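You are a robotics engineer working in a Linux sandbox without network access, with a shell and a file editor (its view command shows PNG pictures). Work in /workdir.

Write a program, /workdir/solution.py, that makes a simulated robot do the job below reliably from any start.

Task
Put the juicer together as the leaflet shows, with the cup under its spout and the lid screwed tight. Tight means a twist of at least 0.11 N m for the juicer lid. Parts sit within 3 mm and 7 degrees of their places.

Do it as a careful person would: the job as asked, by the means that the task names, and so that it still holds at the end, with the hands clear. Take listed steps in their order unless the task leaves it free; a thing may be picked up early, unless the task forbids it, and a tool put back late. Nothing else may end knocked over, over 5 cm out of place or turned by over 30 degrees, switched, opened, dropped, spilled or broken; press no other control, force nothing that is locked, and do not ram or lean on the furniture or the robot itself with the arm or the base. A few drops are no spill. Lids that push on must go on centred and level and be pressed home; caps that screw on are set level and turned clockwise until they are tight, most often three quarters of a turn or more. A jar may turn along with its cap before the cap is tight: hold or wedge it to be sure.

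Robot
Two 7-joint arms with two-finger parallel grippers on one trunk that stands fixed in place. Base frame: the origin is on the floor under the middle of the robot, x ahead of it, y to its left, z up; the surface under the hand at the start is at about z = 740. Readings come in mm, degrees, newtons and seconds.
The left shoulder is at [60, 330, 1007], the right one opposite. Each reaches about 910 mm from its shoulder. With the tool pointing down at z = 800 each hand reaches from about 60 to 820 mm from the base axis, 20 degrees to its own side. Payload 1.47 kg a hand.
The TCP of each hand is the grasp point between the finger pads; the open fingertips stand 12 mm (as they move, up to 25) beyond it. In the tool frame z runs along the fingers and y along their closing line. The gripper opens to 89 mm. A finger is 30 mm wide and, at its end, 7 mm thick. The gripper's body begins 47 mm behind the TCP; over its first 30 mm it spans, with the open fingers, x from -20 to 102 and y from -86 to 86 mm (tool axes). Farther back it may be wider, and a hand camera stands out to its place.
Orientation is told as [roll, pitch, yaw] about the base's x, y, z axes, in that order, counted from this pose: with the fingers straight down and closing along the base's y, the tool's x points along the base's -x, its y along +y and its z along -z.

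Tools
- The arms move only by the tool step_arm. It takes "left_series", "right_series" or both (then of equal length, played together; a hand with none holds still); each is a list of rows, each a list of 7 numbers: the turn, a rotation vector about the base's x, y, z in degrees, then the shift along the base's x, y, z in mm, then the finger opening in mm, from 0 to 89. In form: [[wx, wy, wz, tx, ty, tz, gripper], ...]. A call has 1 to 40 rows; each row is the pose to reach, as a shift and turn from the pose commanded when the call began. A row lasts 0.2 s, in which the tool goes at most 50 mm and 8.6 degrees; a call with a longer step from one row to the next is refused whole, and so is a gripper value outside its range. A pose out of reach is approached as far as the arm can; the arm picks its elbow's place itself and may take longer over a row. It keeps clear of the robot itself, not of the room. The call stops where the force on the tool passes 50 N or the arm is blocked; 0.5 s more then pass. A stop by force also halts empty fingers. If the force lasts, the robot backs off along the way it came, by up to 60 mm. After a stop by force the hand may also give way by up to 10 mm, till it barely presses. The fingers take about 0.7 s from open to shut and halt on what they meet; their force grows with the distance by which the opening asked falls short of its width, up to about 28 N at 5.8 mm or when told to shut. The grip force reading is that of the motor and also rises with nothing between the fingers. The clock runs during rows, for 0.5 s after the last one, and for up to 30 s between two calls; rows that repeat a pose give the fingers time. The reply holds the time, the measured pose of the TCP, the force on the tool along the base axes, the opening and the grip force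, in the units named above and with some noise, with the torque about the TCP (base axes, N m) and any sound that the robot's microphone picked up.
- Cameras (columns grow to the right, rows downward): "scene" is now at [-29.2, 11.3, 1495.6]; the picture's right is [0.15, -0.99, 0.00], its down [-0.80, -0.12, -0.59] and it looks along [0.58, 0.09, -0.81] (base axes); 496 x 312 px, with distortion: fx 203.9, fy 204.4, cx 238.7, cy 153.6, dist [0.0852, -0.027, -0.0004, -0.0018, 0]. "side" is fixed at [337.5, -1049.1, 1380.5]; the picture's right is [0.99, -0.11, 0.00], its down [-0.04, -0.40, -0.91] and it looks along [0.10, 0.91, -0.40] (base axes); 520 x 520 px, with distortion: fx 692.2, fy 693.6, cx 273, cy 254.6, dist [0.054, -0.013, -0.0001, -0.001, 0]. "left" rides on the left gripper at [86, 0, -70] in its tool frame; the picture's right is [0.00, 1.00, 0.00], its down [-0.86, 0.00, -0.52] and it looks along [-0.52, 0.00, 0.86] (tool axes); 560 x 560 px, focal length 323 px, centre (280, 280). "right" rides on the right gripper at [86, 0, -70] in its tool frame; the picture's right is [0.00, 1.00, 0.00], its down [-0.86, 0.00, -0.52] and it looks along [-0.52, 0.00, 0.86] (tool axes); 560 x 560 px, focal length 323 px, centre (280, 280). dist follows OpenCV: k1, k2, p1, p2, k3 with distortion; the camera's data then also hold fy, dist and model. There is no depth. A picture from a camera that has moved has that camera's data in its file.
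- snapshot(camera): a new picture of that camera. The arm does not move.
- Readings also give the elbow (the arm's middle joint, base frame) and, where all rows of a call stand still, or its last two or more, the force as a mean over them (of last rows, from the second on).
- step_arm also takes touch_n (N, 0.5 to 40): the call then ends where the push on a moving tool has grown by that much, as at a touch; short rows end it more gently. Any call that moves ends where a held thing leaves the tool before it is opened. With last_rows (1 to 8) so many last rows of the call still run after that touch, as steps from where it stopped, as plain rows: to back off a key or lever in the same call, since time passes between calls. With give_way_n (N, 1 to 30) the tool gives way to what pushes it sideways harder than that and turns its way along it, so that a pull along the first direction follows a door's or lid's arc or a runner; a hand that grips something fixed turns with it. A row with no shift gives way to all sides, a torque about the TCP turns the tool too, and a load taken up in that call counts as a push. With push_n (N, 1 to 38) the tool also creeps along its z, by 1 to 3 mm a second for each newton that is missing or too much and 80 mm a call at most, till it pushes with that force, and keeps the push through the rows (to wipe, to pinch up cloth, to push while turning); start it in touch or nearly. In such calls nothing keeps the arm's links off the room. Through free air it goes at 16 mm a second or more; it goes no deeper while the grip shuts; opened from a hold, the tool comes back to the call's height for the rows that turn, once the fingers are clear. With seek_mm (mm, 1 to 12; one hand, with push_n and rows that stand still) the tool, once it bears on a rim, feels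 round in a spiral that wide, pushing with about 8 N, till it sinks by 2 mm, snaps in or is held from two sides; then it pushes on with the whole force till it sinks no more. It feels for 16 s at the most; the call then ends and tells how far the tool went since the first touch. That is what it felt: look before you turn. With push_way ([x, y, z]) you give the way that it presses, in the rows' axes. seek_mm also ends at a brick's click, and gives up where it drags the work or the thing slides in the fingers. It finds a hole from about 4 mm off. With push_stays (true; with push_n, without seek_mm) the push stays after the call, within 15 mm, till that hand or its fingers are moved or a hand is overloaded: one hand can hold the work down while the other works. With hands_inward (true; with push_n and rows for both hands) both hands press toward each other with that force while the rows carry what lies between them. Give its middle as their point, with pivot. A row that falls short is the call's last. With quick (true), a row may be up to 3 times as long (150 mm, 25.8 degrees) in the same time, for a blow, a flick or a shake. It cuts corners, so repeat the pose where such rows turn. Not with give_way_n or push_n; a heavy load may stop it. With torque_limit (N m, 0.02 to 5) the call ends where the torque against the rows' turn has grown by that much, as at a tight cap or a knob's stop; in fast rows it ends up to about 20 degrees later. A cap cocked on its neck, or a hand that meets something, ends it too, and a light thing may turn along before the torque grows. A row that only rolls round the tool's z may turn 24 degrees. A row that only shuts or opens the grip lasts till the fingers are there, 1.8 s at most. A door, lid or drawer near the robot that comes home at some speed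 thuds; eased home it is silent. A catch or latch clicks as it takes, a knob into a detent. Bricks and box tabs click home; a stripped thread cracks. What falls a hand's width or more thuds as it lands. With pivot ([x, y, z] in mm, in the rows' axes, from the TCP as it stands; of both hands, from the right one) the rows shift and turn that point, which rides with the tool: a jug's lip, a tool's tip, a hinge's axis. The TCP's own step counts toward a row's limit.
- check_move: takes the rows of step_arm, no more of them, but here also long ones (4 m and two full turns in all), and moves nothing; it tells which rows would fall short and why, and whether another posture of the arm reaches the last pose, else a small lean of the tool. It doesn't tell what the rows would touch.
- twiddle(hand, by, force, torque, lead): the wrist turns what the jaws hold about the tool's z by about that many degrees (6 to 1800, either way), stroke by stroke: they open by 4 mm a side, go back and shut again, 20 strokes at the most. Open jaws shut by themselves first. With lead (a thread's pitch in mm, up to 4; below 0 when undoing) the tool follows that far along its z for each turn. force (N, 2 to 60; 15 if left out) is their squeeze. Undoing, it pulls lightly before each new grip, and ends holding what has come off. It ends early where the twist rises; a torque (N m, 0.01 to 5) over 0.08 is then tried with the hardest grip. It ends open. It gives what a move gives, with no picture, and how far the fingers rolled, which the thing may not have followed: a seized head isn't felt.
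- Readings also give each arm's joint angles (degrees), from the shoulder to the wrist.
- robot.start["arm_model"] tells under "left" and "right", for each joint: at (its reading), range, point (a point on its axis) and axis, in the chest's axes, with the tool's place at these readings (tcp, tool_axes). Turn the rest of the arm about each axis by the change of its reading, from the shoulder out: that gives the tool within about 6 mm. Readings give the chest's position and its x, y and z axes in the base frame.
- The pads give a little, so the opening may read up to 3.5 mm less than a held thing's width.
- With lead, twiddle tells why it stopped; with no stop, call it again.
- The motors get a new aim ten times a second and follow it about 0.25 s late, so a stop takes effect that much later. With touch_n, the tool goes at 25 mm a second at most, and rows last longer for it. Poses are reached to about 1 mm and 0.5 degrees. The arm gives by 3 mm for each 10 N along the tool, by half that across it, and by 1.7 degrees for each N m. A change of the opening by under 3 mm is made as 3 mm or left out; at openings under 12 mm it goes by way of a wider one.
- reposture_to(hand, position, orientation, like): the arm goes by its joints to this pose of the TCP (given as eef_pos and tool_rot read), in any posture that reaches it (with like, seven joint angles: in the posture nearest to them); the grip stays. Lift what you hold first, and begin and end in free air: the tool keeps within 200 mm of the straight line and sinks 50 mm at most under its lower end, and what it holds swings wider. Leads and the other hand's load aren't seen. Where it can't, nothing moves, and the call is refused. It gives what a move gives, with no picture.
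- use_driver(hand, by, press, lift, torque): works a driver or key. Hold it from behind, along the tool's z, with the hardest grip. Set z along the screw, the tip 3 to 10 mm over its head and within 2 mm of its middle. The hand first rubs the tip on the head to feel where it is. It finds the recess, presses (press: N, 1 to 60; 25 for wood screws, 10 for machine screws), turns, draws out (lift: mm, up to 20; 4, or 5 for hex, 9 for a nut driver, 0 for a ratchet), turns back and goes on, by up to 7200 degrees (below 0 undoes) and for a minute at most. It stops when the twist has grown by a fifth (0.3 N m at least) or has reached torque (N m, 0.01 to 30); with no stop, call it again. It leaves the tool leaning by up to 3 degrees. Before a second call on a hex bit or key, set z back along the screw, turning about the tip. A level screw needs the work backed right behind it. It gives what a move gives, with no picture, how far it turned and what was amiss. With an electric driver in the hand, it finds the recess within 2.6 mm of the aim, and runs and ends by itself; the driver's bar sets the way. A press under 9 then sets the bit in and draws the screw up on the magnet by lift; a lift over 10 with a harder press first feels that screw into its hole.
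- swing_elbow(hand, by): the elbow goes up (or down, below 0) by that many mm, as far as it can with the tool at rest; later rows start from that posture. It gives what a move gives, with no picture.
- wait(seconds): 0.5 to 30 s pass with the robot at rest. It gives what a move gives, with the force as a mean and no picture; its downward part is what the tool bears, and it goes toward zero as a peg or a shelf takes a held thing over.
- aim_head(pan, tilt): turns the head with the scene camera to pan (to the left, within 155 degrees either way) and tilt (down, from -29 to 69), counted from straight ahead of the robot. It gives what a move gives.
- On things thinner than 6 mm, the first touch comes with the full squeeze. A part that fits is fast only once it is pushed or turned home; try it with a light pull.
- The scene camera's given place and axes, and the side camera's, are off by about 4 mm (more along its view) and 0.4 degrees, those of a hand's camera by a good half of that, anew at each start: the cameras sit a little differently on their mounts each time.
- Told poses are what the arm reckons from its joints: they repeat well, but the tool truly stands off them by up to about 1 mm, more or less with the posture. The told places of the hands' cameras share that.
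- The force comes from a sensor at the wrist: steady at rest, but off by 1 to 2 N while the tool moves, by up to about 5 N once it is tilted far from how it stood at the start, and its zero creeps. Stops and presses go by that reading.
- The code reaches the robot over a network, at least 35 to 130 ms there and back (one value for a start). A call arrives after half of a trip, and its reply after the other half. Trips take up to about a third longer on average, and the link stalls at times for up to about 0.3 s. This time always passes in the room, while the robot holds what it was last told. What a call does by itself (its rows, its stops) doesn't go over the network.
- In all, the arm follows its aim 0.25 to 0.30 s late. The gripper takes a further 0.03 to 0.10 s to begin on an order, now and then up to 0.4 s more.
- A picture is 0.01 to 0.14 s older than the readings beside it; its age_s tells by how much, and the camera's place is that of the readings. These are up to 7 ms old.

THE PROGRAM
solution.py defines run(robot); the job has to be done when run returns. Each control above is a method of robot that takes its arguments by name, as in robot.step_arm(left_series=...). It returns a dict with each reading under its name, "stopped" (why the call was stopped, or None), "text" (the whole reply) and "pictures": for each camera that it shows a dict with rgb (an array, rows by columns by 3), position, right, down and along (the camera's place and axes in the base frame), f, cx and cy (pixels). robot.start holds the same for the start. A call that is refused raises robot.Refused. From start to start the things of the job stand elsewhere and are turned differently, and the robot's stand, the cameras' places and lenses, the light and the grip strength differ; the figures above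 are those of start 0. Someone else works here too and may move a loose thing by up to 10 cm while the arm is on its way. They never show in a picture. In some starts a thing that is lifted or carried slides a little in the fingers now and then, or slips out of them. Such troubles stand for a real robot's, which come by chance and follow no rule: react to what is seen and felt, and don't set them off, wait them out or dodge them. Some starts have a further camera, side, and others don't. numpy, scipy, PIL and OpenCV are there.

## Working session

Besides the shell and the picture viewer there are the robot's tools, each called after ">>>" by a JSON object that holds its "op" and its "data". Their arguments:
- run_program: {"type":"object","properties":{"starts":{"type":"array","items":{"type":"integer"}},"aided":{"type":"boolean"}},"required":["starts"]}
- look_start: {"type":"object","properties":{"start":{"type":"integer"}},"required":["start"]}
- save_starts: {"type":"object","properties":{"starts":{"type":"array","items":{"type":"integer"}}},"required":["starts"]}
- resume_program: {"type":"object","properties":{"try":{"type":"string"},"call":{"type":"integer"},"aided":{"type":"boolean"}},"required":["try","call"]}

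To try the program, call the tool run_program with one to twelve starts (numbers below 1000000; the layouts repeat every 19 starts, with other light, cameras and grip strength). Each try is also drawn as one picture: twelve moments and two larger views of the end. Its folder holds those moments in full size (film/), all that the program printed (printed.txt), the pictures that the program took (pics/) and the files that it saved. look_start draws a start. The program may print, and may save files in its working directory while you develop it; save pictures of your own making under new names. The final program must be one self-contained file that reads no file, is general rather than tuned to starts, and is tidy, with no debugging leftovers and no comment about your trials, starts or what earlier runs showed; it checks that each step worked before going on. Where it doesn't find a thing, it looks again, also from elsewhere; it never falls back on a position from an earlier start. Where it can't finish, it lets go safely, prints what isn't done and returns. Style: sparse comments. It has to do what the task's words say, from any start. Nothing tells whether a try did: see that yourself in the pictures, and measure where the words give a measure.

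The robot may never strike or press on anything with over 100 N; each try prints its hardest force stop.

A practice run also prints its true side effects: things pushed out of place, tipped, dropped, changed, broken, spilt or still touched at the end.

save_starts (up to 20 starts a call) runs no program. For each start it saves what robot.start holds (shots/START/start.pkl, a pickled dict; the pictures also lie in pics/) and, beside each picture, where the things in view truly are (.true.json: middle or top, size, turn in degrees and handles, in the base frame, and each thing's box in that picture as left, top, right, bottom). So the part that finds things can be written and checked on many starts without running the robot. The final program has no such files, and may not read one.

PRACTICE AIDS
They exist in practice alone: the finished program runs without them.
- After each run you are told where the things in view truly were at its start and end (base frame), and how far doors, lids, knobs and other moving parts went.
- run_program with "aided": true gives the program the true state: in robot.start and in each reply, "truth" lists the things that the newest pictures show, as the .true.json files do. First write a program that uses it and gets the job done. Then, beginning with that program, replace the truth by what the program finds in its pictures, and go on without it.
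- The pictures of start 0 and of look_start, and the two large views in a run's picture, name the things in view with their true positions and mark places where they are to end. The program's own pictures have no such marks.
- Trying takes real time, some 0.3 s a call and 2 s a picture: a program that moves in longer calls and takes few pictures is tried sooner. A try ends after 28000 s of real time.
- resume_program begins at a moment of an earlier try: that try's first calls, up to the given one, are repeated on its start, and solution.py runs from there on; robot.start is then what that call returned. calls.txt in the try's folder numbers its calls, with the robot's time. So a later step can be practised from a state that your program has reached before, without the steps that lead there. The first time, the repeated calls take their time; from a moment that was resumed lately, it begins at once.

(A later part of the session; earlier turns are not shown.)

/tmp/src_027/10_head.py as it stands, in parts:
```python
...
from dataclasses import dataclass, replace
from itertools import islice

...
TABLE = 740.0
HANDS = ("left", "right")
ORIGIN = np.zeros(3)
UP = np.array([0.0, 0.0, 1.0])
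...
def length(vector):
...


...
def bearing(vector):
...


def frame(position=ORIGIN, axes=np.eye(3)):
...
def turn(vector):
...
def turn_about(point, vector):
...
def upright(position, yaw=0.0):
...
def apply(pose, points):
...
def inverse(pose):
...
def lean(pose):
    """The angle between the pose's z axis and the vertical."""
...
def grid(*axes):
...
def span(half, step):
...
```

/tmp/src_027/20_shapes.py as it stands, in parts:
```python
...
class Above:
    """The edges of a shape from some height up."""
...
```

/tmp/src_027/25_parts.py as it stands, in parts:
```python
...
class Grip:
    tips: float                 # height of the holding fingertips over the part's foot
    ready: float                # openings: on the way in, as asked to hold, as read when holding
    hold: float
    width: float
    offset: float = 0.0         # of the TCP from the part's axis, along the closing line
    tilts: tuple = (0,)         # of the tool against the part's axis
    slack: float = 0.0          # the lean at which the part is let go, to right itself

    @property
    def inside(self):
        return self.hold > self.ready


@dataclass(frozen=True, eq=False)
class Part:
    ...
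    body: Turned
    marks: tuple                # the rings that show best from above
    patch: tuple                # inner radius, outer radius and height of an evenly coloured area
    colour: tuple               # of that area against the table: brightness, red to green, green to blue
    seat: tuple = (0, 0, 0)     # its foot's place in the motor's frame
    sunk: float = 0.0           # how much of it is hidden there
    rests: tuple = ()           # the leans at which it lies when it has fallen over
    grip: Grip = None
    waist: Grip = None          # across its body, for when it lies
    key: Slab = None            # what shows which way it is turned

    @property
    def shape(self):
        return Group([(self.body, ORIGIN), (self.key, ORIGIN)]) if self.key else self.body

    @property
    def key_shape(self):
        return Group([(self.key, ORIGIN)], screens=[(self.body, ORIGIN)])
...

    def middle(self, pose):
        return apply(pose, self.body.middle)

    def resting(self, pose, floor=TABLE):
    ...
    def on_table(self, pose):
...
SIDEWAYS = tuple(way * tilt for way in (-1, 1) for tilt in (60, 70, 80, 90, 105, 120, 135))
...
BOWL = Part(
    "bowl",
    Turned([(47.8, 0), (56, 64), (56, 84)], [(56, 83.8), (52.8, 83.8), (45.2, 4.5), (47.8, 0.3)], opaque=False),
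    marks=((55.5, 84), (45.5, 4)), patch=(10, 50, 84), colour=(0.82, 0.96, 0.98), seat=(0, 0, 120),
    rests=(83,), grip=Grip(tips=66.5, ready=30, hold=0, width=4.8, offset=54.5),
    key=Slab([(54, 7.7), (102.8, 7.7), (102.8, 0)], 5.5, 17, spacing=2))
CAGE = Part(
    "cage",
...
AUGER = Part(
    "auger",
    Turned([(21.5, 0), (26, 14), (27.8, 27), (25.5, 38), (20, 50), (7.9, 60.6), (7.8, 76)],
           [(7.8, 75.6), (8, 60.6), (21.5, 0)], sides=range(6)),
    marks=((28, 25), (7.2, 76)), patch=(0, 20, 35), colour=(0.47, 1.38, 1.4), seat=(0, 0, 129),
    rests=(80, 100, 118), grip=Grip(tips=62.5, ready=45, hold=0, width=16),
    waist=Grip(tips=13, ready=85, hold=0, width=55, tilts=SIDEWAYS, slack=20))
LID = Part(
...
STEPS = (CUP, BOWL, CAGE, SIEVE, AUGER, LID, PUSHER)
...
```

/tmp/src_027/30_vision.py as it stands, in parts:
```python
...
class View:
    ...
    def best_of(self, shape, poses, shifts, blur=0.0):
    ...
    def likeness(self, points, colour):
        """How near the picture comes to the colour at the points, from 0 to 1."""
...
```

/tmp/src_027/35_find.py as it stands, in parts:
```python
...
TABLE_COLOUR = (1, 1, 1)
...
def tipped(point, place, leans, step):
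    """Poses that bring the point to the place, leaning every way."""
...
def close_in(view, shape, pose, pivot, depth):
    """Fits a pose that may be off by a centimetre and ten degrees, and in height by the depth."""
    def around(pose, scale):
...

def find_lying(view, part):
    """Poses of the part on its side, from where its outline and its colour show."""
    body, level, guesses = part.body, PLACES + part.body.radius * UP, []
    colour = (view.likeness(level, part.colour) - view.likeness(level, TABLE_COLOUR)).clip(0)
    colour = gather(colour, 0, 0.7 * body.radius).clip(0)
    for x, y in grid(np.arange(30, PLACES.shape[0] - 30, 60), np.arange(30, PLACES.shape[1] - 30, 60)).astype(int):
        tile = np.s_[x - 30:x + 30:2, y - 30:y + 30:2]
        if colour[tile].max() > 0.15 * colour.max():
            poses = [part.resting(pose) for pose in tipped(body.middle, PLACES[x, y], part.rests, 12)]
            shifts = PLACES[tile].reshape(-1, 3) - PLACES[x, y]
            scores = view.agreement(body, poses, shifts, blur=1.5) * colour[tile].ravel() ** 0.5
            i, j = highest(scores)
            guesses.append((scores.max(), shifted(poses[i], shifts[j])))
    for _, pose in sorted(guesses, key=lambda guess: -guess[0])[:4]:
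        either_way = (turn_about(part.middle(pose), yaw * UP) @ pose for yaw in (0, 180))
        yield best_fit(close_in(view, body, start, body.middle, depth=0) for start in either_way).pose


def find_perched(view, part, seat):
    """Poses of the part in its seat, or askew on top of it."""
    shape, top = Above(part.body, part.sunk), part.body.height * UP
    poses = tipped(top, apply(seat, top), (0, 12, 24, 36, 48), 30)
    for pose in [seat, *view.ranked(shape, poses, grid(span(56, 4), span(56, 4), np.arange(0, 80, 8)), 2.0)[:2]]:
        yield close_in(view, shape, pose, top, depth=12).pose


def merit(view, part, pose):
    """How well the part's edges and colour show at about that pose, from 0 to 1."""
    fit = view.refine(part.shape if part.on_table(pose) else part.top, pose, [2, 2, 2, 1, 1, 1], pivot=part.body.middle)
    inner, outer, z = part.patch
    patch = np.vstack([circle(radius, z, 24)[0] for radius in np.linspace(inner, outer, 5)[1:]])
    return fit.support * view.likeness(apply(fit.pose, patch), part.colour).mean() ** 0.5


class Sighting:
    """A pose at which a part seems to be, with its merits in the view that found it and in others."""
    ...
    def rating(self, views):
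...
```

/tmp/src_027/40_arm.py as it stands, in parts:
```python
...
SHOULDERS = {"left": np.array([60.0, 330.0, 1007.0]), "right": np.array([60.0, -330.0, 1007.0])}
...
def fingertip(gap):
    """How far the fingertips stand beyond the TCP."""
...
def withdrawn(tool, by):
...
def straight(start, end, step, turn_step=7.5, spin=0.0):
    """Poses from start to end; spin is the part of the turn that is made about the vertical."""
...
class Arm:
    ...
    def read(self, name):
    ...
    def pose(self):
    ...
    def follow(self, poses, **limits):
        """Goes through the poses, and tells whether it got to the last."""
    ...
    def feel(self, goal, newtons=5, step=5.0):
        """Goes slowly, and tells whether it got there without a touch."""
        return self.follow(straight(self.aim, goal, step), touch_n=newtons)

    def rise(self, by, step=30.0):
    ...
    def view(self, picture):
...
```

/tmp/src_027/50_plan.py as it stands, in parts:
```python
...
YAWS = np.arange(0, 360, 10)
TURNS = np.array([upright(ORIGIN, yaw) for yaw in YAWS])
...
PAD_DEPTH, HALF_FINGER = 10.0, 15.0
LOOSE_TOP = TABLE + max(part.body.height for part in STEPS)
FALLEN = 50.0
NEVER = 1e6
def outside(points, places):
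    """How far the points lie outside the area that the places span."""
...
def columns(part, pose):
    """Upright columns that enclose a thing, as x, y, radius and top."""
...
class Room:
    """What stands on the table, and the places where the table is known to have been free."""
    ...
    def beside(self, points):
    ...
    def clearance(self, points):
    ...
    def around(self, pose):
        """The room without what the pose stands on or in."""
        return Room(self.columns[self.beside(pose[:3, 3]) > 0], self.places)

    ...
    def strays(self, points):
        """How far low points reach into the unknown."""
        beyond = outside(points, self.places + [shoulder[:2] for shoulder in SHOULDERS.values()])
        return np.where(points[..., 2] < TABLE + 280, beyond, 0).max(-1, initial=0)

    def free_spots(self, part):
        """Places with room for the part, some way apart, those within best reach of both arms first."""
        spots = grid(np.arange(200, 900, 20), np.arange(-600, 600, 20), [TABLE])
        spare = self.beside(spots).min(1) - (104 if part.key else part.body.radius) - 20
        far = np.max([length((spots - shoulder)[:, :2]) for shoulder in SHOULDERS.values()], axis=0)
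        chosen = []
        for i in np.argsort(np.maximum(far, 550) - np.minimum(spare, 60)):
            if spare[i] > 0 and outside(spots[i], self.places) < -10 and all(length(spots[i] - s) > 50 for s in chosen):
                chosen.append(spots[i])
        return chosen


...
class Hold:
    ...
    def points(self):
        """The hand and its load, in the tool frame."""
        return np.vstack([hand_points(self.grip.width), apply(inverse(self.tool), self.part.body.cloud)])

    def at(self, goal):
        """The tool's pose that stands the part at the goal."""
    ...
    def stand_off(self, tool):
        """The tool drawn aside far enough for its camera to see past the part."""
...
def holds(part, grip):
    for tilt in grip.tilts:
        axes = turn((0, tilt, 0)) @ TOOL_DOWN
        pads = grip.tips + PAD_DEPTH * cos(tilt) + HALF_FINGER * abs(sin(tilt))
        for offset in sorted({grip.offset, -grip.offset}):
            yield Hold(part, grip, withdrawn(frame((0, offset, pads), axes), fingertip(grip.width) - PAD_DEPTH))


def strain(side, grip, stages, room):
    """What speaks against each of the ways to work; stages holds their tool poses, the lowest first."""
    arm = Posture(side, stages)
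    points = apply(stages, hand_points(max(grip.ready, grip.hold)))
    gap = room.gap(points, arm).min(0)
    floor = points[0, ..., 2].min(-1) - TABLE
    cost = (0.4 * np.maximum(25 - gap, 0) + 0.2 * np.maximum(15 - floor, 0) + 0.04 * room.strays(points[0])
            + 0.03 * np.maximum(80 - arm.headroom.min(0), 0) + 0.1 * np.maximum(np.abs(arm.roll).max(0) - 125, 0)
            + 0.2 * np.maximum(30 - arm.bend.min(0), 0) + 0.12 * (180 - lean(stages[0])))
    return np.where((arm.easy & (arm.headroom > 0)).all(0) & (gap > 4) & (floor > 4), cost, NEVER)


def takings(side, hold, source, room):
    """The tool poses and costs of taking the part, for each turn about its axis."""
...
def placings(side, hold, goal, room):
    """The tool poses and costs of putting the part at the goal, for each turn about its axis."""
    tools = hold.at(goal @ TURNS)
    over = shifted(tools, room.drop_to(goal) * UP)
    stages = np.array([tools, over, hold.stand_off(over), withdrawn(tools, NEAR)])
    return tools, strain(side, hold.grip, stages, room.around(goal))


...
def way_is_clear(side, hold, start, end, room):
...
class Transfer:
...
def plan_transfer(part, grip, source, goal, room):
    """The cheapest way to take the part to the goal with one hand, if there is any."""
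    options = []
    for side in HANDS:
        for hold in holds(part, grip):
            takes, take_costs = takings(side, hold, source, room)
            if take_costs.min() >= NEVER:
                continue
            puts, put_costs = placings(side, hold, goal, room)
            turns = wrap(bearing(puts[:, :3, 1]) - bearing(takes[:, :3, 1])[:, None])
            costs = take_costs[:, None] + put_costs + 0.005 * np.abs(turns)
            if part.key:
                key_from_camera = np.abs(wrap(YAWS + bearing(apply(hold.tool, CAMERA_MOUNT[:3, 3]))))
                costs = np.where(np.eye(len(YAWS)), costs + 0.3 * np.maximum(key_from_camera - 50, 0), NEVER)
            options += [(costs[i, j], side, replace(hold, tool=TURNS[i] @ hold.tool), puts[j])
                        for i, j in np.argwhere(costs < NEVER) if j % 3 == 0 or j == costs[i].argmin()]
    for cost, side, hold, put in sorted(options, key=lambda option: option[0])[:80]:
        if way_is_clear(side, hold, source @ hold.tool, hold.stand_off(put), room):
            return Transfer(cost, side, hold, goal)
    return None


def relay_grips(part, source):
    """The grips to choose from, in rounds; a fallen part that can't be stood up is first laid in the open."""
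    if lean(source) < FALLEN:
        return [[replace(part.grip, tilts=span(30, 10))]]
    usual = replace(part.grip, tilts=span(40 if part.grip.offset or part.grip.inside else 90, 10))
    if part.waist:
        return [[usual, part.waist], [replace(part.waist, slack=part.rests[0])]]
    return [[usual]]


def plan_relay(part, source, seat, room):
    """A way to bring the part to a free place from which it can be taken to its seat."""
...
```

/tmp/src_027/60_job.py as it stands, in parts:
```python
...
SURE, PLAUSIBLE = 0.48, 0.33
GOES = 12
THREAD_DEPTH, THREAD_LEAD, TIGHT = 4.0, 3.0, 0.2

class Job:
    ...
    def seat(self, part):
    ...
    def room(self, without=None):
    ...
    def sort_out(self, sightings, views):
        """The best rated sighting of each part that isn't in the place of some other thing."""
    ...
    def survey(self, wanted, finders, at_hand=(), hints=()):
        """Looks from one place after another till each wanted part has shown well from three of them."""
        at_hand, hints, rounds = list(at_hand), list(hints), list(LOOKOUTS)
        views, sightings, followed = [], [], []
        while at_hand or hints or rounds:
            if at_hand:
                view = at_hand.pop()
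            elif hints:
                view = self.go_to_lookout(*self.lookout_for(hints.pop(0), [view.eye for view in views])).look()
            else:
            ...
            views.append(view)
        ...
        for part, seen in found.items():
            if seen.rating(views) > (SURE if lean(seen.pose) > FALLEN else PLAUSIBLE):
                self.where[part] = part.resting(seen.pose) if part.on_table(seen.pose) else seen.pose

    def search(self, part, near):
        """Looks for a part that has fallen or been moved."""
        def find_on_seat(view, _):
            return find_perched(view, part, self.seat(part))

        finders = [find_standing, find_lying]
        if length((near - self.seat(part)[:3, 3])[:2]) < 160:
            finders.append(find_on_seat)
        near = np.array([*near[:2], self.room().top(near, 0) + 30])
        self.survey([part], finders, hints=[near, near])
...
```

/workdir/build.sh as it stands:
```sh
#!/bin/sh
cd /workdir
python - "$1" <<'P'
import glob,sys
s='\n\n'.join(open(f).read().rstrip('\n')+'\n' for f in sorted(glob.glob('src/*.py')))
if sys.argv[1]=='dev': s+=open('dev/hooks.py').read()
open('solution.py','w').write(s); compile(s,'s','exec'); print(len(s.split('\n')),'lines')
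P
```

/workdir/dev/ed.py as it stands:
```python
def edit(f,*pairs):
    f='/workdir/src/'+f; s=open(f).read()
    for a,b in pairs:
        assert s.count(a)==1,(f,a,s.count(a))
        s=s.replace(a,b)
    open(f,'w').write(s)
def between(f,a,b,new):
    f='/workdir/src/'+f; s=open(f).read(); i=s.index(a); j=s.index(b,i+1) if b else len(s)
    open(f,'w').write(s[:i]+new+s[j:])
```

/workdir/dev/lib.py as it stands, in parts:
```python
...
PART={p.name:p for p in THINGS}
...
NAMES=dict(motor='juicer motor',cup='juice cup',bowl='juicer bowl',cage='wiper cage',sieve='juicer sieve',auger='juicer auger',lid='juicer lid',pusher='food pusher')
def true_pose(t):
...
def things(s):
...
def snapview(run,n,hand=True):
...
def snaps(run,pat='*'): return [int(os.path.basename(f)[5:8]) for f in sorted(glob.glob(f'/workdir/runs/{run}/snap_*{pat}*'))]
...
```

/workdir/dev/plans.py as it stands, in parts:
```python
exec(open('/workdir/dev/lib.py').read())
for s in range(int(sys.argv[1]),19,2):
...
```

```bash
cd /workdir && cat > /tmp/e1.py <<'E'
exec(open('/workdir/dev/ed.py').read())
edit('src/25_parts.py',
("""    slack: float = 0.0          # the lean at which the part is let go, to right itself
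""","""    slack: float = 0.0          # the lean at which the part is let go, to right itself
    roll: float = 0.0           # of the closing line toward the part's axis
    aside: float = 0.0          # of tilted fingers, along their width and away from the axis
"""),
("""    waist: Grip = None          # across its body, for when it lies
""","""    waist: Grip = None          # across its body, for when it lies on the table
    tip: Grip = None            # by its very end, for when it lies in the juicer
"""),
("""[(56, 83.8), (52.8, 83.8), (45.2, 4.5), (47.8, 0.3)], opaque=False),""",
"""[(56, 83.8), (52.8, 83.8), (45.2, 4.5), (47.8, 0.3)], sides=(0, 1),
           opaque=False),"""),
("""width=4.8, offset=54.5),
""","""width=4.8, offset=54.5),
    waist=Grip(tips=70, ready=89, hold=0, width=84, roll=90, slack=83),
"""),
("""tilts=SIDEWAYS, slack=20))""","""tilts=SIDEWAYS, slack=20),
    tip=Grip(tips=62.5, ready=26, hold=0, width=16, tilts=(-38, 38), aside=12))"""))
edit('src/50_plan.py',
("""        for offset in sorted({grip.offset, -grip.offset}):
            yield Hold(part, grip, withdrawn(frame((0, offset, pads), axes), fingertip(grip.width) - PAD_DEPTH))
""","""        tcp = frame((-np.sign(tilt) * grip.aside, 0, PAD_DEPTH - fingertip(grip.width)))
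        for offset, roll in sorted({(grip.offset, grip.roll), (-grip.offset, -grip.roll)}):
            yield Hold(part, grip, turn_about(part.body.middle, (roll, 0, 0)) @ frame((0, offset, pads), axes) @ tcp)
"""),
("""        return Room(self.columns[self.beside(pose[:3, 3]) > 0], self.places)""",
"""        return Room(self.columns[self.beside(pose[:3, 3]) > 0], self.places + [pose[:2, 3]])"""),
("""        \"\"\"How far low points reach into the unknown.\"\"\"
        beyond = outside(points, self.places + [shoulder[:2] for shoulder in SHOULDERS.values()])
        return np.where(points[..., 2] < TABLE + 280, beyond, 0).max(-1, initial=0)
""","""        \"\"\"How far points reach into the unknown, less an allowance for their height.\"\"\"
        beyond = outside(points, self.places + [shoulder[:2] for shoulder in SHOULDERS.values()])
        return (beyond - 0.6 * (points[..., 2] - TABLE)).max(-1)
"""),
("""    floor = points[0, ..., 2].min(-1) - TABLE
    cost = (0.4 * np.maximum(25 - gap, 0) + 0.2 * np.maximum(15 - floor, 0) + 0.04 * room.strays(points[0])
""","""    floor, stray = points[0, ..., 2].min(-1) - TABLE, room.strays(points[0])
    cost = (0.4 * np.maximum(25 - gap, 0) + 0.2 * np.maximum(15 - floor, 0) + 0.06 * np.maximum(stray + 40, 0)
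"""),
("(gap > 4) & (floor > 4), cost","(gap > 4) & (floor > 4) & (stray < 60), cost"),
("""    return tools, strain(side, hold.grip, stages, room.around(goal))
""","""    top_averted = (tools @ inverse(hold.tool))[:, 0, 2]
    return tools, strain(side, hold.grip, stages, room.around(goal)) + 10 * (1 + top_averted)
"""),
("""                costs = np.where(np.eye(len(YAWS)), costs + 0.3 * np.maximum(key_from_camera - 50, 0), NEVER)
            options += [(costs[i, j], side, replace(hold, tool=TURNS[i] @ hold.tool), puts[j])
                        for i, j in np.argwhere(costs < NEVER) if j % 3 == 0 or j == costs[i].argmin()]
    for cost, side, hold, put in sorted(options, key=lambda option: option[0])[:80]:
        if way_is_clear(side, hold, source @ hold.tool, hold.stand_off(put), room):
            return Transfer(cost, side, hold, goal)
    return None
""","""                costs += 0.3 * np.maximum(key_from_camera - 50, 0)[:, None]
            if part.key and lean(source) < FALLEN:
                costs = np.where(np.eye(len(YAWS)), costs, NEVER)
            plans += [Transfer(costs[i, j], side, replace(hold, tool=TURNS[i] @ hold.tool), goal @ TURNS[j - i])
                      for i, j in np.argwhere(costs < NEVER) if j % 3 == 0 or j == costs[i].argmin()]
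    for plan in sorted(plans, key=lambda plan: plan.cost)[:80]:
        if way_is_clear(plan.side, plan.hold, source @ plan.hold.tool, plan.hold.stand_off(plan.hold.at(plan.goal)), room):
            return plan
    return None
"""),
("""    options = []
    for side in HANDS:""","""    plans = []
    for side in HANDS:"""),
("""    usual = replace(part.grip, tilts=span(40 if part.grip.offset or part.grip.inside else 90, 10))
    if part.waist:
        return [[usual, part.waist], [replace(part.waist, slack=part.rests[0])]]
    return [[usual]]
""","""    if part.tip and source[2, 3] > LOOSE_TOP:
        return [[part.tip]]
    usual = replace(part.grip, tilts=span(40 if part.grip.offset or part.grip.inside else 90, 10))
    if not part.waist:
        return [[usual]]
    return [[usual] if part.waist.roll else [usual, part.waist], [replace(part.waist, slack=part.rests[0])]]
"""))
edit('src/25_parts.py',("roll=90, slack=83)","roll=90)"))
edit('src/40_arm.py',
("""        \"\"\"Goes slowly, and tells whether it got there without a touch.\"\"\"
        return self.follow(straight(self.aim, goal, step), touch_n=newtons)
""","""        \"\"\"Goes slowly till it touches, and tells whether it got there; a jolt of the arm can feel like a touch.\"\"\"
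        left = length((goal - self.aim)[:3, 3])
        for _ in range(3):
            self.follow(straight(self.aim, goal, step), touch_n=newtons)
            before, left = left, length((goal - self.aim)[:3, 3])
            if left < 4 or left > before - 2:
                break
        return left < 4
"""))
edit('src/35_find.py',
('''def find_lying(view, part):
    """Poses of the part on its side, from where its outline and its colour show."""''',
'''def find_tipped(view, part, leans):
    """Poses of the part on the table at about one of the leans, from where its outline and its colour show."""'''),
("PLACES[x, y], part.rests, 12)","PLACES[x, y], leans, 12)"),
("(0, 12, 24, 36, 48), 30)","(0, 12, 24, 36, 50, 64), 20)"))
edit('src/60_job.py',
("""        def find_on_seat(view, _):
            return find_perched(view, part, self.seat(part))

        finders = [find_standing, find_lying]
        if length((near - self.seat(part)[:3, 3])[:2]) < 160:
            finders.append(find_on_seat)
""","""        finders = [find_standing, partial(find_tipped, leans=part.rests), partial(find_tipped, leans=PROPPED)]
        if length((near - self.seat(part)[:3, 3])[:2]) < 160:
            finders.append(partial(find_perched, seat=self.seat(part)))
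"""),
("GOES = 12\n","PROPPED = (22, 42, 62)\nGOES = 12\n"),
("""            if seen.rating(views) > (SURE if lean(seen.pose) > FALLEN else PLAUSIBLE):
                self.where[part] = part.resting(seen.pose) if part.on_table(seen.pose) else seen.pose
""","""            on_table = part.on_table(seen.pose)
            if seen.rating(views) > (SURE if on_table and lean(seen.pose) > 10 else PLAUSIBLE):
                self.where[part] = part.resting(seen.pose) if on_table else seen.pose
"""))
edit('src/10_head.py',("from itertools","from functools import partial\nfrom itertools"))
E
python /tmp/e1.py && ./build.sh dev && cat > /tmp/g.py <<'E'
exec(open('/workdir/dev/lib.py').read())
src=frame((7.5,0,924.7),turn((0,64,0)))@frame(-AUGER.body.middle)
for beta in (30,34,38,42,46):
  for tips in (62.5,61.5,60.5):
    for aside in (10,12,14):
        g=replace(AUGER.tip,tilts=(-beta,),tips=tips,aside=aside); h=next(holds(AUGER,g)); T=src@h.tool
        tip=fingertip(16); P=apply(T,grid(span(15,1),[g.ready/2,g.ready/2+8],tip-np.arange(0,40,1.)))
        r=length(P[:,:2]); flange=(P[r>41,2]-932).min(); rim=np.maximum(52.8-r,P[:,2]-944).min()
        Q=apply(h.tool,grid(span(15,.5),[0],tip-np.arange(0,30,.5))); R=np.interp(Q[:,2],AUGER.body.profile[:,1],AUGER.body.profile[:,0],left=0,right=0)
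        half=np.sqrt((R**2-Q[:,0]**2).clip(0)); on=(np.abs(Q[:,0])<.4)&(Q[:,2]<76)
        if tips==61.5 or aside==12: print(beta,tips,aside,f'tilt {180-lean(T):.0f} flange {flange:.1f} rim {rim:.1f} shoulder {half[Q[:,2]<60.6].max(initial=0):.1f} cover {76-Q[on,2].min():.1f}')
E
python /tmp/g.py; (python /tmp/t2.py 0 > /tmp/o0 &  python dev/plans.py 0 >/tmp/o1; python dev/plans.py 1 >> /tmp/o1; wait; cat /tmp/o0 /tmp/o1)
```

```text
cup 90 r24:15/75 r12:31/45 l18:20/55 r35:16/65 NONE(10) l18:40/50 l16:30/45 r23:10/65 r21:41/50 r21:23/55 NONE(18) l16:30/60 7.7s
auger 118 r15:28/70 r16:39/60 l20:40/60 l20:58/40 l18:29/70 l18:29/70 l15:38/60 r17:41/60 l14:38/60 r15:29/70 l17:39/60 l18:38/60 5.4s
sieve 69 NONE(20) r8:29/40 l18:60/40 NONE(19) r11:59/10 r12:52/20 l17:42/40 r9:29/40 r13:40/30 r10:29/40 r14:39/40 l10:56/20 2.1s
bowl 83 NONE(10) NONE(6) NONE(50) l17:65/30 NONE(16) l13:43/40 l22:46/40 l13:65/20 l23:47/40 l11:44/40 NONE(31) l23:51/40 1.3s
0  cu l14  bo l4  ca l0  si *r3  au l0  li l0  pu l0
2  cu r7  bo l3  ca l0  si l0  au l2  li l0  pu r2
4  cu r13  bo r4  ca l0  si r3  au l3  li r0  pu r3
6  cu r10  bo l1  ca l0  si r0  au l2  li l0  pu r3
8  cu r4  bo l4  ca l3  si r3  au l0  li r1  pu r3
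10  cu r7  bo l6  ca l1  si l2  au l3  li l0  pu l2
12  cu l7  bo l3  ca l5  si *r3  au l2  li l2  pu l2
14  cu r7  bo l5  ca l0  si r2  au l2  li r0  pu r0
16  cu r5  bo l5  ca l2  si r4  au l4  li r0  pu r2
18  cu r6  bo r3  ca l0  si l0  au l2  li l0  pu r1
1  cu *r6  bo l1  ca l1  si *r0  au l0  li l0  pu l4
3  cu r11  bo l1  ca r0  si r3  au l2  li l0  pu r4
5  cu *r3  bo l4  ca l0  si r2  au l2  li l0  pu r6
7  cu r7  bo l0  ca l3  si l0  au l0  li r0  pu l0
9  cu r11  bo l5  ca l0  si r3  au l2  li r0  pu r2
11  cu r7  bo l2  ca r4  si r7  au *l2  li r2  pu r7
13  cu r7  bo l1  ca l0  si r1  au l2  li l0  pu r2
15  cu r8  bo r1  ca l0  si r4  au l0  li l0  pu r0
17  cu l7  bo l5  ca l2  si l2  au l2  li l0  pu *r3Traceback (most recent call last):
  File "/tmp/e1.py", line 2, in <module>
    edit('src/25_parts.py',
    ~~~~^^^^^^^^^^^^^^^^^^^
    ("""    slack: float = 0.0          # the lean at which the part is let go, to right itself
    ^^^^^^^^^^^^^^^^^^^^^^^^^^^^^^^^^^^^^^^^^^^^^^^^^^^^^^^^^^^^^^^^^^^^^^^^^^^^^^^^^^^^^^^^^^^
    ...<15 lines>...
    ("""tilts=SIDEWAYS, slack=20))""","""tilts=SIDEWAYS, slack=20),
    ^^^^^^^^^^^^^^^^^^^^^^^^^^^^^^^^^^^^^^^^^^^^^^^^^^^^^^^^^^^^^^^
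        tip=Grip(tips=62.5, ready=26, hold=0, width=16, tilts=(-38, 38), aside=12))"""))
        ^^^^^^^^^^^^^^^^^^^^^^^^^^^^^^^^^^^^^^^^^^^^^^^^^^^^^^^^^^^^^^^^^^^^^^^^^^^^^^^^
  File "<string>", line 2, in edit
FileNotFoundError: [Errno 2] No such file or directory: '/workdir/src/src/25_parts.py'
python3.13: can't open file '/tmp/g.py': [Errno 2] No such file or directory
```

```bash
cd /workdir && cp /tmp/o0 /tmp/o0_old && cp /tmp/o1 /tmp/o1_old && sed -i "s#edit('src/#edit('#" /tmp/e1.py && python /tmp/e1.py && ./build.sh dev && cat > /tmp/g.py <<'E'
exec(open('/workdir/dev/lib.py').read())
src=frame((7.5,0,924.7),turn((0,64,0)))@frame(-AUGER.body.middle)
for beta in (30,34,38,42,46):
  for tips in (62.5,61.5,60.5):
    for aside in (10,12,14):
        g=replace(AUGER.tip,tilts=(-beta,),tips=tips,aside=aside); h=next(holds(AUGER,g)); T=src@h.tool
        tip=fingertip(16); P=apply(T,grid(span(15,1),[g.ready/2,g.ready/2+8],tip-np.arange(0,40,1.)))
        r=length(P[:,:2]); flange=(P[r>41,2]-932).min(); rim=np.maximum(52.8-r,P[:,2]-944).min()
        Q=apply(h.tool,grid(span(15,.5),[0],tip-np.arange(0,30,.5))); R=np.interp(Q[:,2],AUGER.body.profile[:,1],AUGER.body.profile[:,0],left=0,right=0)
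        half=np.sqrt((R**2-Q[:,0]**2).clip(0)); on=(np.abs(Q[:,0])<.4)&(Q[:,2]<76)
        if tips==61.5 or aside==12: print(beta,tips,aside,f'tilt {180-lean(T):.0f} flange {flange:.1f} rim {rim:.1f} shoulder {half[Q[:,2]<60.6].max(initial=0):.1f} cover {76-Q[on,2].min():.1f}')
E
python /tmp/g.py; (python /tmp/t2.py 0 > /tmp/o0 &  python dev/plans.py 0 >/tmp/o1; python dev/plans.py 1 >> /tmp/o1; wait; cat /tmp/o0 /tmp/o1)
```

```text
1575 lines
30 62.5 12 tilt 34 flange 0.6 rim 0.2 shoulder 0.0 cover 9.0
30 61.5 10 tilt 34 flange -1.0 rim -1.0 shoulder 0.0 cover 10.0
30 61.5 12 tilt 34 flange 0.1 rim 0.5 shoulder 0.0 cover 10.0
30 61.5 14 tilt 34 flange 1.2 rim 1.7 shoulder 0.0 cover 10.0
30 60.5 12 tilt 34 flange -0.3 rim 0.8 shoulder 0.6 cover 11.0
34 62.5 12 tilt 30 flange 0.6 rim -0.2 shoulder 0.0 cover 9.0
34 61.5 10 tilt 30 flange -0.8 rim -0.9 shoulder 0.0 cover 10.0
34 61.5 12 tilt 30 flange 0.2 rim 0.3 shoulder 0.0 cover 10.0
34 61.5 14 tilt 30 flange 1.2 rim 1.8 shoulder 0.0 cover 10.0
34 60.5 12 tilt 30 flange -0.3 rim 0.7 shoulder 4.2 cover 11.0
38 62.5 12 tilt 26 flange 0.6 rim -0.0 shoulder 0.0 cover 9.2
38 61.5 10 tilt 26 flange -0.7 rim -1.0 shoulder 4.0 cover 10.2
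38 61.5 12 tilt 26 flange 0.2 rim 0.4 shoulder 4.0 cover 10.2
38 61.5 14 tilt 26 flange 1.1 rim 1.7 shoulder 4.0 cover 10.2
38 60.5 12 tilt 26 flange -0.2 rim 0.8 shoulder 6.6 cover 11.2
42 62.5 12 tilt 22 flange 0.7 rim -0.2 shoulder 6.6 cover 9.8
42 61.5 10 tilt 22 flange -0.5 rim -1.2 shoulder 8.3 cover 10.8
42 61.5 12 tilt 22 flange 0.3 rim 0.3 shoulder 8.9 cover 10.8
42 61.5 14 tilt 22 flange 1.0 rim 1.9 shoulder 9.4 cover 10.8
42 60.5 12 tilt 22 flange -0.2 rim 0.8 shoulder 10.8 cover 11.8
46 62.5 12 tilt 18 flange 0.8 rim -0.2 shoulder 10.4 cover 10.3
46 61.5 10 tilt 18 flange -0.3 rim -1.1 shoulder 11.1 cover 11.3
46 61.5 12 tilt 18 flange 0.3 rim 0.4 shoulder 12.1 cover 11.3
46 61.5 14 tilt 18 flange 1.0 rim 1.8 shoulder 13.0 cover 11.3
46 60.5 12 tilt 18 flange -0.1 rim 0.9 shoulder 13.6 cover 12.3
cup 90 r35:15/75 r22:31/45 r29:20/55 r20:19/15 NONE(10) l27:40/50 l27:30/45 r8:13/0 r31:41/50 l34:35/45 NONE(18) l26:30/60 8.0s
auger 118 r24:28/70 r23:39/60 l28:40/60 l28:58/40 l30:29/70 l28:29/70 l23:38/60 r31:41/60 l25:38/60 l24:38/60 l25:39/60 l30:38/60 5.8s
sieve 69 NONE(20) r18:29/40 l27:42/40 NONE(19) r21:29/40 r19:39/30 l26:42/40 r18:50/20 r22:40/30 r20:29/40 r22:39/40 l20:56/20 2.2s
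bowl 83 NONE(10) NONE(6) NONE(50) l22:50/40 r32:44/40 l20:43/40 l26:46/40 l20:83/0 l30:47/40 l20:44/40 NONE(31) l6:18/7 1.6s
0  cu l19  bo l11  ca l10  si *r13  au l10  li l10  pu l10
2  cu r16  bo l11  ca l10  si l10  au l12  li l10  pu r11
4  cu r20  bo r12  ca l10  si r13  au l12  li r10  pu r12
6  cu r18  bo l11  ca l10  si r10  au l11  li l10  pu r11
8  cu l13  bo l12  ca l13  si r13  au l10  li r10  pu r11
10  cu r16  bo l13  ca l10  si l11  au l11  li l10  pu l12
12  cu l16  bo l10  ca l12  si *r13  au l10  li l10  pu l12
14  cu r16  bo l14  ca l10  si r13  au l12  li r10  pu r10
16  cu r13  bo l15  ca l10  si r13  au l13  li r10  pu r12
18  cu r16  bo r12  ca l10  si l10  au l12  li l10  pu r10
1  cu *r15  bo l10  ca l10  si *r10  au l10  li l10  pu l13
3  cu r19  bo l10  ca l10  si r13  au l12  li l10  pu r12
5  cu *r13  bo l13  ca l10  si r12  au l12  li l10  pu r14
7  cu r16  bo l10  ca l13  si l10  au l10  li l10  pu l10
9  cu r19  bo l14  ca l10  si r13  au l11  li r10  pu r11
11  cu r16  bo l10  ca r11  si r14  au *l12  li r11  pu r14
13  cu r17  bo l10  ca l10  si r11  au l11  li l10  pu r11
15  cu r16  bo r10  ca l10  si r13  au l10  li l10  pu r10
17  cu l16  bo l13  ca l10  si l10  au l10  li l10  pu *r12
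```

```bash
cd /workdir && sed -i 's/tip=Grip(tips=62.5, ready=26, hold=0, width=16, tilts=(-38, 38), aside=12)/tip=Grip(tips=61, ready=26, hold=0, width=16, tilts=(-33, 33), aside=15)/' src/25_parts.py && cat > /tmp/t3.py <<'E'
exec(open('/workdir/dev/lib.py').read())
import time
rng=np.random.default_rng(int(sys.argv[1]))
p,L=PART[sys.argv[2]],float(sys.argv[3])
for s in range(19):
    th={k:true_pose(t) for k,b in NAMES.items() for t in things(s) if t['name']==b}
    j=Job.__new__(Job); j.where={PART[k]:q for k,q in th.items()}; j.placed=list(STEPS[:STEPS.index(p)]); j.places=[q[:2,3] for q in th.values()]
    room=j.room(p)
    while 1:
        c=j.where[p][:3,3]+rng.uniform(0,1)*(j.seat(p)-j.where[p])[:3,3]+rng.normal(0,50,3)
        src=p.resting(tipped(p.body.middle,c,[L],10)[rng.integers(36)])@upright(ORIGIN,rng.choice([-64,64]))
        P=apply(src,np.vstack([p.body.cloud]+([[100,0,10]] if p.key else [])))
        if room.beside(P).min()>3 and c[0]>230: break
    pl=plan_relay(p,src,j.seat(p),room)
    spots=[upright(q,bearing(j.seat(p)[:3,0])) for q in room.free_spots(p)[:20]]
    ok=[q for q in spots if plan_transfer(p,p.grip,q,j.seat(p),room)][:6]
    tk=[min(takings(sd,h,src,room)[1].min() for sd in HANDS for h in holds(p,g)).round() for gs in relay_grips(p,src) for g in gs]
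    print(s,f'gap {room.beside(P).min():.0f} at',c[:2].round(),'mouth',bearing(src[:3,2]).round(),'spots',len(spots),len(ok),'take',np.array(tk),f"{pl.side[0]}{pl.cost:.0f}:{180-lean(src@pl.hold.tool):.0f}/{180-lean(pl.hold.at(pl.goal)):.0f} top {bearing((pl.hold.at(pl.goal)@inverse(pl.hold.tool))[:3,2]):.0f}" if pl else 'NONE',flush=True)
E
python /tmp/t3.py 0 bowl 83 > /tmp/o0 & python /tmp/t3.py 1 cup 90 | grep NONE; wait; cat /tmp/o0
```

```text
0 gap 49 at [546. 339.] mouth 170.0 spots 0 0 take [7. 2.] NONE
1 gap 75 at [674. 377.] mouth 90.0 spots 0 0 take [1.e+06 4.e+00] NONE
2 gap 34 at [479. 257.] mouth -90.0 spots 0 0 take [8. 3.] NONE
3 gap 50 at [548. 311.] mouth -90.0 spots 1 1 take [6. 3.] r39:43/40 top 148
4 gap 81 at [513. 203.] mouth -40.0 spots 4 4 take [11.  1.] r42:52/40 top 10
5 gap 18 at [650. 238.] mouth -140.0 spots 4 4 take [9. 2.] l25:43/40 top 176
6 gap 13 at [539. 213.] mouth 70.0 spots 1 1 take [7. 1.] l26:83/0 top 0
7 gap 13 at [403. 171.] mouth -20.0 spots 5 5 take [10.  1.] r46:48/40 top -119
8 gap 10 at [590. 341.] mouth -90.0 spots 1 1 take [5. 2.] l23:52/40 top 39
9 gap 45 at [483.  95.] mouth -80.0 spots 5 5 take [10.  1.] r36:45/40 top -9
10 gap 60 at [685. 315.] mouth 40.0 spots 0 0 take [1.e+06 4.e+00] NONE
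11 gap 31 at [547. 103.] mouth -70.0 spots 2 2 take [1.e+06 2.e+00] r6:27/7 top -179
12 gap 21 at [576. 271.] mouth -100.0 spots 1 1 take [13.  3.] l32:82/30 top -79
13 gap 129 at [636. 325.] mouth -20.0 spots 2 2 take [1.e+06 4.e+00] l8:27/7 top -177
14 gap 25 at [526. 295.] mouth -30.0 spots 0 0 take [11.  1.] NONE
15 gap 115 at [657. 223.] mouth 10.0 spots 0 0 take [1.e+06 6.e+00] NONE
16 gap 113 at [690. 254.] mouth -110.0 spots 2 2 take [5. 3.] l25:45/40 top -120
17 gap 77 at [673. 398.] mouth -160.0 spots 1 1 take [6. 2.] l22:52/40 top -176
18 gap 26 at [514. 163.] mouth 100.0 spots 1 1 take [5. 2.] l23:43/40 top -91
```

```bash
cd /workdir && cat > /tmp/e2.py <<'E'
exec(open('/workdir/dev/ed.py').read())
edit('25_parts.py',
("""    def middle(self, pose):""","""    @property
    def cloud(self):
        return np.vstack([self.body.cloud, self.key.points + self.key.bottom * UP]) if self.key else self.body.cloud

    def middle(self, pose):"""))
edit('50_plan.py',
("(104 if part.key else part.body.radius) - 20","part.body.radius - 15"),
("apply(inverse(self.tool), self.part.body.cloud)])","apply(inverse(self.tool), self.part.cloud)])"),
("""    top_averted = (tools @ inverse(hold.tool))[:, 0, 2]
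    return tools, strain(side, hold.grip, stages, room.around(goal)) + 10 * (1 + top_averted)
""","""    costs = strain(side, hold.grip, stages, room.around(goal))
    if hold.part.on_table(goal):
        poses = tools @ inverse(hold.tool)
        load, top_averted = apply(poses, hold.part.cloud), poses[:, 0, 2]
        fits = (room.clearance(load).min(-1) > 8) & (room.strays(load) < 40)
        costs = np.where(fits, costs + 10 * top_averted, NEVER)
    return tools, costs
"""))
E
python /tmp/e2.py; python /tmp/t3.py 0 bowl 83 > /tmp/o0 & python /tmp/t3.py 1 cup 90 | cut -c1-120; wait; cat /tmp/o0
```

```text
0 gap 12 at [632. -16.] mouth 80.0 spots 15 6 take [6. 6. 6.] l13:30/45 top -165
1 gap 54 at [699.   2.] mouth 40.0 spots 20 6 take [6. 2. 2.] l20:24/55 top 42
2 gap 84 at [ 636. -115.] mouth 130.0 spots 7 6 take [4. 5. 5.] r16:31/45 top 132
3 gap 15 at [ 539. -107.] mouth 120.0 spots 15 6 take [5. 4. 4.] l-6:4/0 top 172
4 gap 14 at [ 541. -313.] mouth 110.0 spots 11 6 take [4. 1. 1.] l15:34/45 top 75
5 gap 25 at [ 732. -239.] mouth -160.0 spots 16 6 take [1.0e+06 1.4e+01 1.4e+01] r9:6/0 top 145
6 gap 131 at [ 803. -325.] mouth 160.0 spots 15 6 take [4. 5. 5.] r18:42/50 top 90
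7 gap 121 at [ 690. -308.] mouth -90.0 spots 17 6 take [1.e+06 6.e+00 6.e+00] r19:34/45 top -103
8 gap 14 at [596.  87.] mouth 20.0 spots 18 6 take [3. 1. 1.] l14:20/55 top -123
9 gap 23 at [ 535. -428.] mouth -160.0 spots 18 6 take [ 6. 11. 11.] r21:24/55 top 156
10 gap 9 at [ 553. -222.] mouth 60.0 spots 7 6 take [10.  7.  7.] r26:12/65 top 138
11 gap 43 at [ 504. -304.] mouth -150.0 spots 11 6 take [6. 6. 6.] r20:40/50 top -46
12 gap 12 at [485.   7.] mouth 40.0 spots 12 6 take [4. 0. 0.] l21:4/75 top 30
13 gap 20 at [ 568. -407.] mouth -150.0 spots 14 6 take [ 6. 12. 12.] r23:30/45 top -177
14 gap 15 at [ 551. -254.] mouth -100.0 spots 12 6 take [6. 7. 7.] r19:30/45 top -33
15 gap 7 at [ 542. -297.] mouth 90.0 spots 9 6 take [1.e+06 5.e+00 5.e+00] r-4:4/0 top -178
16 gap 13 at [435.  27.] mouth -40.0 spots 14 6 take [8. 4. 4.] r-5:6/0 top -179
17 gap 50 at [ 396. -103.] mouth 30.0 spots 8 6 take [0. 0. 0.] l12:31/45 top -111
18 gap 45 at [ 591. -253.] mouth 50.0 spots 10 6 take [ 6. 11. 11.] r20:30/45 top 128
0 gap 49 at [546. 339.] mouth 170.0 spots 7 6 take [7. 2.] r17:56/40 top 112
1 gap 75 at [674. 377.] mouth 90.0 spots 11 6 take [1.e+06 4.e+00] l23:17/7 top 172
2 gap 34 at [479. 257.] mouth -90.0 spots 4 4 take [8. 3.] l36:53/30 top -151
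3 gap 50 at [548. 311.] mouth -90.0 spots 7 6 take [6. 3.] r29:43/40 top 98
4 gap 81 at [513. 203.] mouth -40.0 spots 10 6 take [11.  1.] r32:52/40 top 10
5 gap 18 at [650. 238.] mouth -140.0 spots 11 6 take [9. 2.] l15:43/40 top -125
6 gap 13 at [539. 213.] mouth 70.0 spots 10 6 take [7. 1.] l16:52/40 top 43
7 gap 13 at [403. 171.] mouth -20.0 spots 13 6 take [10.  1.] r36:48/40 top 178
8 gap 10 at [590. 341.] mouth -90.0 spots 8 6 take [5. 2.] l13:52/40 top 39
9 gap 45 at [483.  95.] mouth -80.0 spots 11 6 take [10.  1.] r26:45/40 top -112
10 gap 60 at [685. 315.] mouth 40.0 spots 2 2 take [1.e+06 4.e+00] l3:17/7 top -162
11 gap 31 at [547. 103.] mouth -70.0 spots 6 6 take [1.e+06 2.e+00] r-4:27/7 top -179
12 gap 21 at [576. 271.] mouth -100.0 spots 6 6 take [13.  3.] l21:82/30 top -157
13 gap 129 at [636. 325.] mouth -20.0 spots 7 6 take [1.e+06 4.e+00] l-2:27/7 top -177
14 gap 25 at [526. 295.] mouth -30.0 spots 5 5 take [11.  1.] l25:62/40 top 128
15 gap 115 at [657. 223.] mouth 10.0 spots 5 5 take [1.e+06 6.e+00] l1:27/7 top -178
16 gap 113 at [690. 254.] mouth -110.0 spots 9 6 take [5. 3.] l15:45/40 top -147
17 gap 77 at [673. 398.] mouth -160.0 spots 3 3 take [6. 2.] l12:52/40 top -176
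18 gap 26 at [514. 163.] mouth 100.0 spots 5 5 take [5. 2.] l13:43/40 top 6
```

```bash
cd /workdir && cat > /tmp/t4.py <<'E'
exec(open('/workdir/dev/lib.py').read())
import time
def replay(run,part,ns,perched):
    views=[];S=[]
    for n in ns:
        v=snapview(run,n); d=v.d; t0=time.time()
        j=Job.__new__(Job); j.where={PART[k]:q for k,q in d['where'].items() if k!=part.name}; j.placed=[PART[k] for k in d['placed']]; j.places=d['places']
        F=[find_standing, partial(find_tipped, leans=part.rests), partial(find_tipped, leans=PROPPED)]+([partial(find_perched, seat=j.seat(part))] if perched else [])
        views.append(v); new=[Sighting(v,part,p) for f in F for p in f(v,part)]
        S+=[s for s in new if s.own*s.share>PLAUSIBLE]
        f=j.sort_out(S,views); t=d['truth'][NAMES[part.name]]
        print(run,n,f'{time.time()-t0:.0f}s',[(round(s.rating(views),2),s.middle.round(),round(lean(s.pose))) for s in f.values()],'true',t['centre'],t['tilt'],'top',[(round(s.own*s.share,2),round(lean(s.pose))) for s in sorted(new,key=lambda s:-s.own*s.share)[:3]],flush=True)
if sys.argv[1]=='0':
    replay('025_start2',AUGER,[40,41,42],1); replay('025_start12',AUGER,[52,53,54,55],1); replay('025_start9',BOWL,[26,27,28,29],1)
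else:
    replay('025_start0',BOWL,snaps('025_start0','search_bowl')[:10],1)
E
python /tmp/t4.py 0 >/tmp/o0 & python /tmp/t4.py 1; wait; cat /tmp/o0 | sed 's/np.float64//g; s/array//g'
```

```text
025_start0 41 24s [] true [586.0, 38.0, 796.0] 41 top [(np.float32(0.28), 0), (np.float32(0.26), 2), (np.float32(0.23), 43)]
025_start0 42 23s [(np.float32(0.38), array([563.,  30., 802.]), 40)] true [586.0, 38.0, 796.0] 41 top [(np.float32(0.54), 40), (np.float32(0.34), 84), (np.float32(0.28), 32)]
025_start0 43 28s [(np.float32(0.5), array([563.,  30., 802.]), 40)] true [586.0, 38.0, 796.0] 41 top [(np.float32(0.37), 99), (np.float32(0.32), 0), (np.float32(0.26), 82)]
025_start0 44 25s [(np.float32(0.55), array([563.,  30., 802.]), 40)] true [586.0, 38.0, 796.0] 41 top [(np.float32(0.42), 40), (np.float32(0.34), 1), (np.float32(0.28), 74)]
025_start0 45 17s [(np.float32(0.56), array([563.,  30., 802.]), 40)] true [586.0, 38.0, 796.0] 41 top [(np.float32(0.31), 18), (np.float32(0.31), 17), (np.float32(0.3), 19)]
025_start0 46 22s [(np.float32(0.56), array([563.,  30., 802.]), 40)] true [586.0, 38.0, 796.0] 41 top [(np.float32(0.47), 40), (np.float32(0.45), 79), (np.float32(0.45), 79)]
025_start0 47 22s [(np.float32(0.56), array([563.,  30., 802.]), 40)] true [586.0, 38.0, 796.0] 41 top [(np.float32(0.34), 105), (np.float32(0.28), 40), (np.float32(0.26), 97)]
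025_start0 48 19s [(np.float32(0.57), array([563.,  30., 802.]), 40)] true [586.0, 38.0, 796.0] 41 top [(np.float32(0.54), 40), (np.float32(0.43), 84), (np.float32(0.25), 77)]
025_start0 49 16s [(np.float32(0.59), array([565.,  29., 803.]), 40)] true [586.0, 38.0, 796.0] 41 top [(np.float32(0.62), 41), (np.float32(0.29), 81), (np.float32(0.24), 3)]
025_start0 50 21s [(np.float32(0.59), array([563.,  31., 802.]), 41)] true [586.0, 38.0, 796.0] 41 top [(np.float32(0.37), 45), (np.float32(0.37), 79), (np.float32(0.24), 5)]
025_start2 40 23s [(np.float32(0.21), ([414., 102., 765.]), 110)] true [371.0, 113.0, 925.0] 64 top [(np.float32(0.62), 110), (np.float32(0.59), 65), (np.float32(0.59), 111)]
025_start2 41 17s [(np.float32(0.27), ([365.,  99., 914.]), 19)] true [371.0, 113.0, 925.0] 64 top [(np.float32(0.62), 96), (np.float32(0.6), 121), (np.float32(0.59), 59)]
025_start2 42 17s [(np.float32(0.48), ([364., 111., 925.]), 16)] true [371.0, 113.0, 925.0] 64 top [(np.float32(0.6), 16), (np.float32(0.55), 68), (np.float32(0.52), 61)]
025_start12 52 19s [(np.float32(0.19), ([553., 118., 770.]), 79)] true [617.0, 115.0, 924.0] 64 top [(np.float32(0.57), 79), (np.float32(0.5), 67), (np.float32(0.49), 44)]
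025_start12 53 21s [(np.float32(0.24), ([597., 110., 917.]), 34)] true [617.0, 115.0, 924.0] 64 top [(np.float32(0.52), 88), (np.float32(0.5), 90), (np.float32(0.47), 130)]
025_start12 54 20s [(np.float32(0.39), ([621., 114., 924.]), 68)] true [617.0, 115.0, 924.0] 64 top [(np.float32(0.63), 58), (np.float32(0.58), 68), (np.float32(0.57), 101)]
025_start12 55 22s [(np.float32(0.49), ([618., 118., 922.]), 54)] true [617.0, 115.0, 924.0] 64 top [(np.float32(0.6), 127), (np.float32(0.6), 54), (np.float32(0.6), 74)]
025_start9 26 21s [(np.float32(0.14), ([ 201., -211.,  802.]), 56)] true [570.0, 35.0, 784.0] 83 top [(np.float32(0.43), 56), (np.float32(0.43), 57), (np.float32(0.36), 56)]
025_start9 27 22s [(np.float32(0.17), ([107., 395., 793.]), 89)] true [570.0, 35.0, 784.0] 83 top [(np.float32(0.41), 89), (np.float32(0.25), 92), (np.float32(0.14), 88)]
025_start9 28 16s [(np.float32(0.21), ([107., 395., 793.]), 89)] true [570.0, 35.0, 784.0] 83 top [(np.float32(0.4), 71), (np.float32(0.35), 90), (np.float32(0.21), 15)]
025_start9 29 23s [(np.float32(0.22), ([524.,  85., 798.]), 39)] true [570.0, 35.0, 784.0] 83 top [(np.float32(0.5), 77), (np.float32(0.48), 39), (np.float32(0.45), 77)]
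```

```bash
cd /workdir && cat > /tmp/e3.py <<'E'
exec(open('/workdir/dev/ed.py').read())
edit('35_find.py',
("view.likeness(level, part.colour) - view.likeness(level, TABLE_COLOUR)","view.likeness(level, part.colour) - body.opaque * view.likeness(level, TABLE_COLOUR)"))
between('35_find.py',"def find_perched","def merit",'''def find_perched(view, part, seat):
    """Poses of the part in its seat, or askew on top of it."""
    shape, pivot = Above(part.body, part.sunk), (part.sunk + part.body.height) / 2 * UP
    shifts = grid(span(56, 4), span(56, 4), np.arange(0, 80, 8))
    yield close_in(view, shape, seat, pivot, depth=12).pose
    for leans in ((0, 12), (24, 36), (50,), (64,)):
        pose = view.best_of(shape, tipped(pivot, apply(seat, pivot), leans, 20), shifts, blur=2.0)
        yield close_in(view, shape, pose, pivot, depth=12).pose


''')
E
python /tmp/e3.py; python - <<'E'
s=open('/tmp/t4.py').read()
s=s[:s.index("if sys.argv[1]")].replace("round(s.rating(views),2)","round(float(s.rating(views)),2)").replace("round(s.own*s.share,2)","round(float(s.own*s.share),2)")
open('/tmp/t4lib.py','w').write(s)
open('/tmp/t4.py','w').write(s+"""if sys.argv[1]=='0':
    replay('025_start2',AUGER,[40,41,42],1); replay('025_start12',AUGER,[52,53,54,55],1)
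else:
    replay('025_start9',BOWL,[26,27,28,29],1); replay('025_start0',BOWL,[41,42,43],1)
""")
E
python /tmp/t4.py 0 >/tmp/o0 & python /tmp/t4.py 1 | sed 's/array//g'; wait; cat /tmp/o0 | sed 's/array//g'
```

```text
025_start9 26 28s [] true [570.0, 35.0, 784.0] 83 top [(0.28, 87), (0.25, 0), (0.25, 90)]
025_start9 27 31s [(0.4, ([573.,  12., 793.]), 82)] true [570.0, 35.0, 784.0] 83 top [(0.59, 82), (0.4, 86), (0.33, 62)]
025_start9 28 25s [(0.4, ([573.,  12., 793.]), 82)] true [570.0, 35.0, 784.0] 83 top [(0.58, 72), (0.4, 71), (0.29, 26)]
025_start9 29 37s [(0.59, ([573.,  12., 793.]), 82)] true [570.0, 35.0, 784.0] 83 top [(0.55, 82), (0.53, 39), (0.41, 77)]
025_start0 41 42s [(0.2, ([566.,  32., 802.]), 41)] true [586.0, 38.0, 796.0] 41 top [(0.59, 41), (0.51, 34), (0.28, 0)]
025_start0 42 29s [(0.38, ([563.,  30., 802.]), 40)] true [586.0, 38.0, 796.0] 41 top [(0.54, 40), (0.47, 84), (0.41, 52)]
025_start0 43 38s [(0.5, ([563.,  30., 802.]), 40)] true [586.0, 38.0, 796.0] 41 top [(0.37, 99), (0.32, 0), (0.26, 90)]
025_start2 40 24s [(0.21, ([414., 102., 765.]), 110)] true [371.0, 113.0, 925.0] 64 top [(0.62, 110), (0.59, 111), (0.57, 63)]
025_start2 41 21s [(0.31, ([372., 110., 951.]), 58)] true [371.0, 113.0, 925.0] 64 top [(0.62, 96), (0.6, 121), (0.6, 61)]
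025_start2 42 21s [(0.45, ([372., 110., 951.]), 58)] true [371.0, 113.0, 925.0] 64 top [(0.55, 60), (0.54, 54), (0.51, 70)]
025_start12 52 22s [(0.19, ([553., 118., 770.]), 79)] true [617.0, 115.0, 924.0] 64 top [(0.57, 79), (0.5, 67), (0.48, 74)]
025_start12 53 27s [(0.26, ([616., 112., 931.]), 74)] true [617.0, 115.0, 924.0] 64 top [(0.52, 88), (0.5, 90), (0.48, 7)]
025_start12 54 21s [(0.41, ([616., 112., 931.]), 74)] true [617.0, 115.0, 924.0] 64 top [(0.63, 58), (0.57, 101), (0.54, 80)]
025_start12 55 28s [(0.43, ([615., 113., 927.]), 80)] true [617.0, 115.0, 924.0] 64 top [(0.6, 127), (0.6, 74), (0.59, 51)]
```

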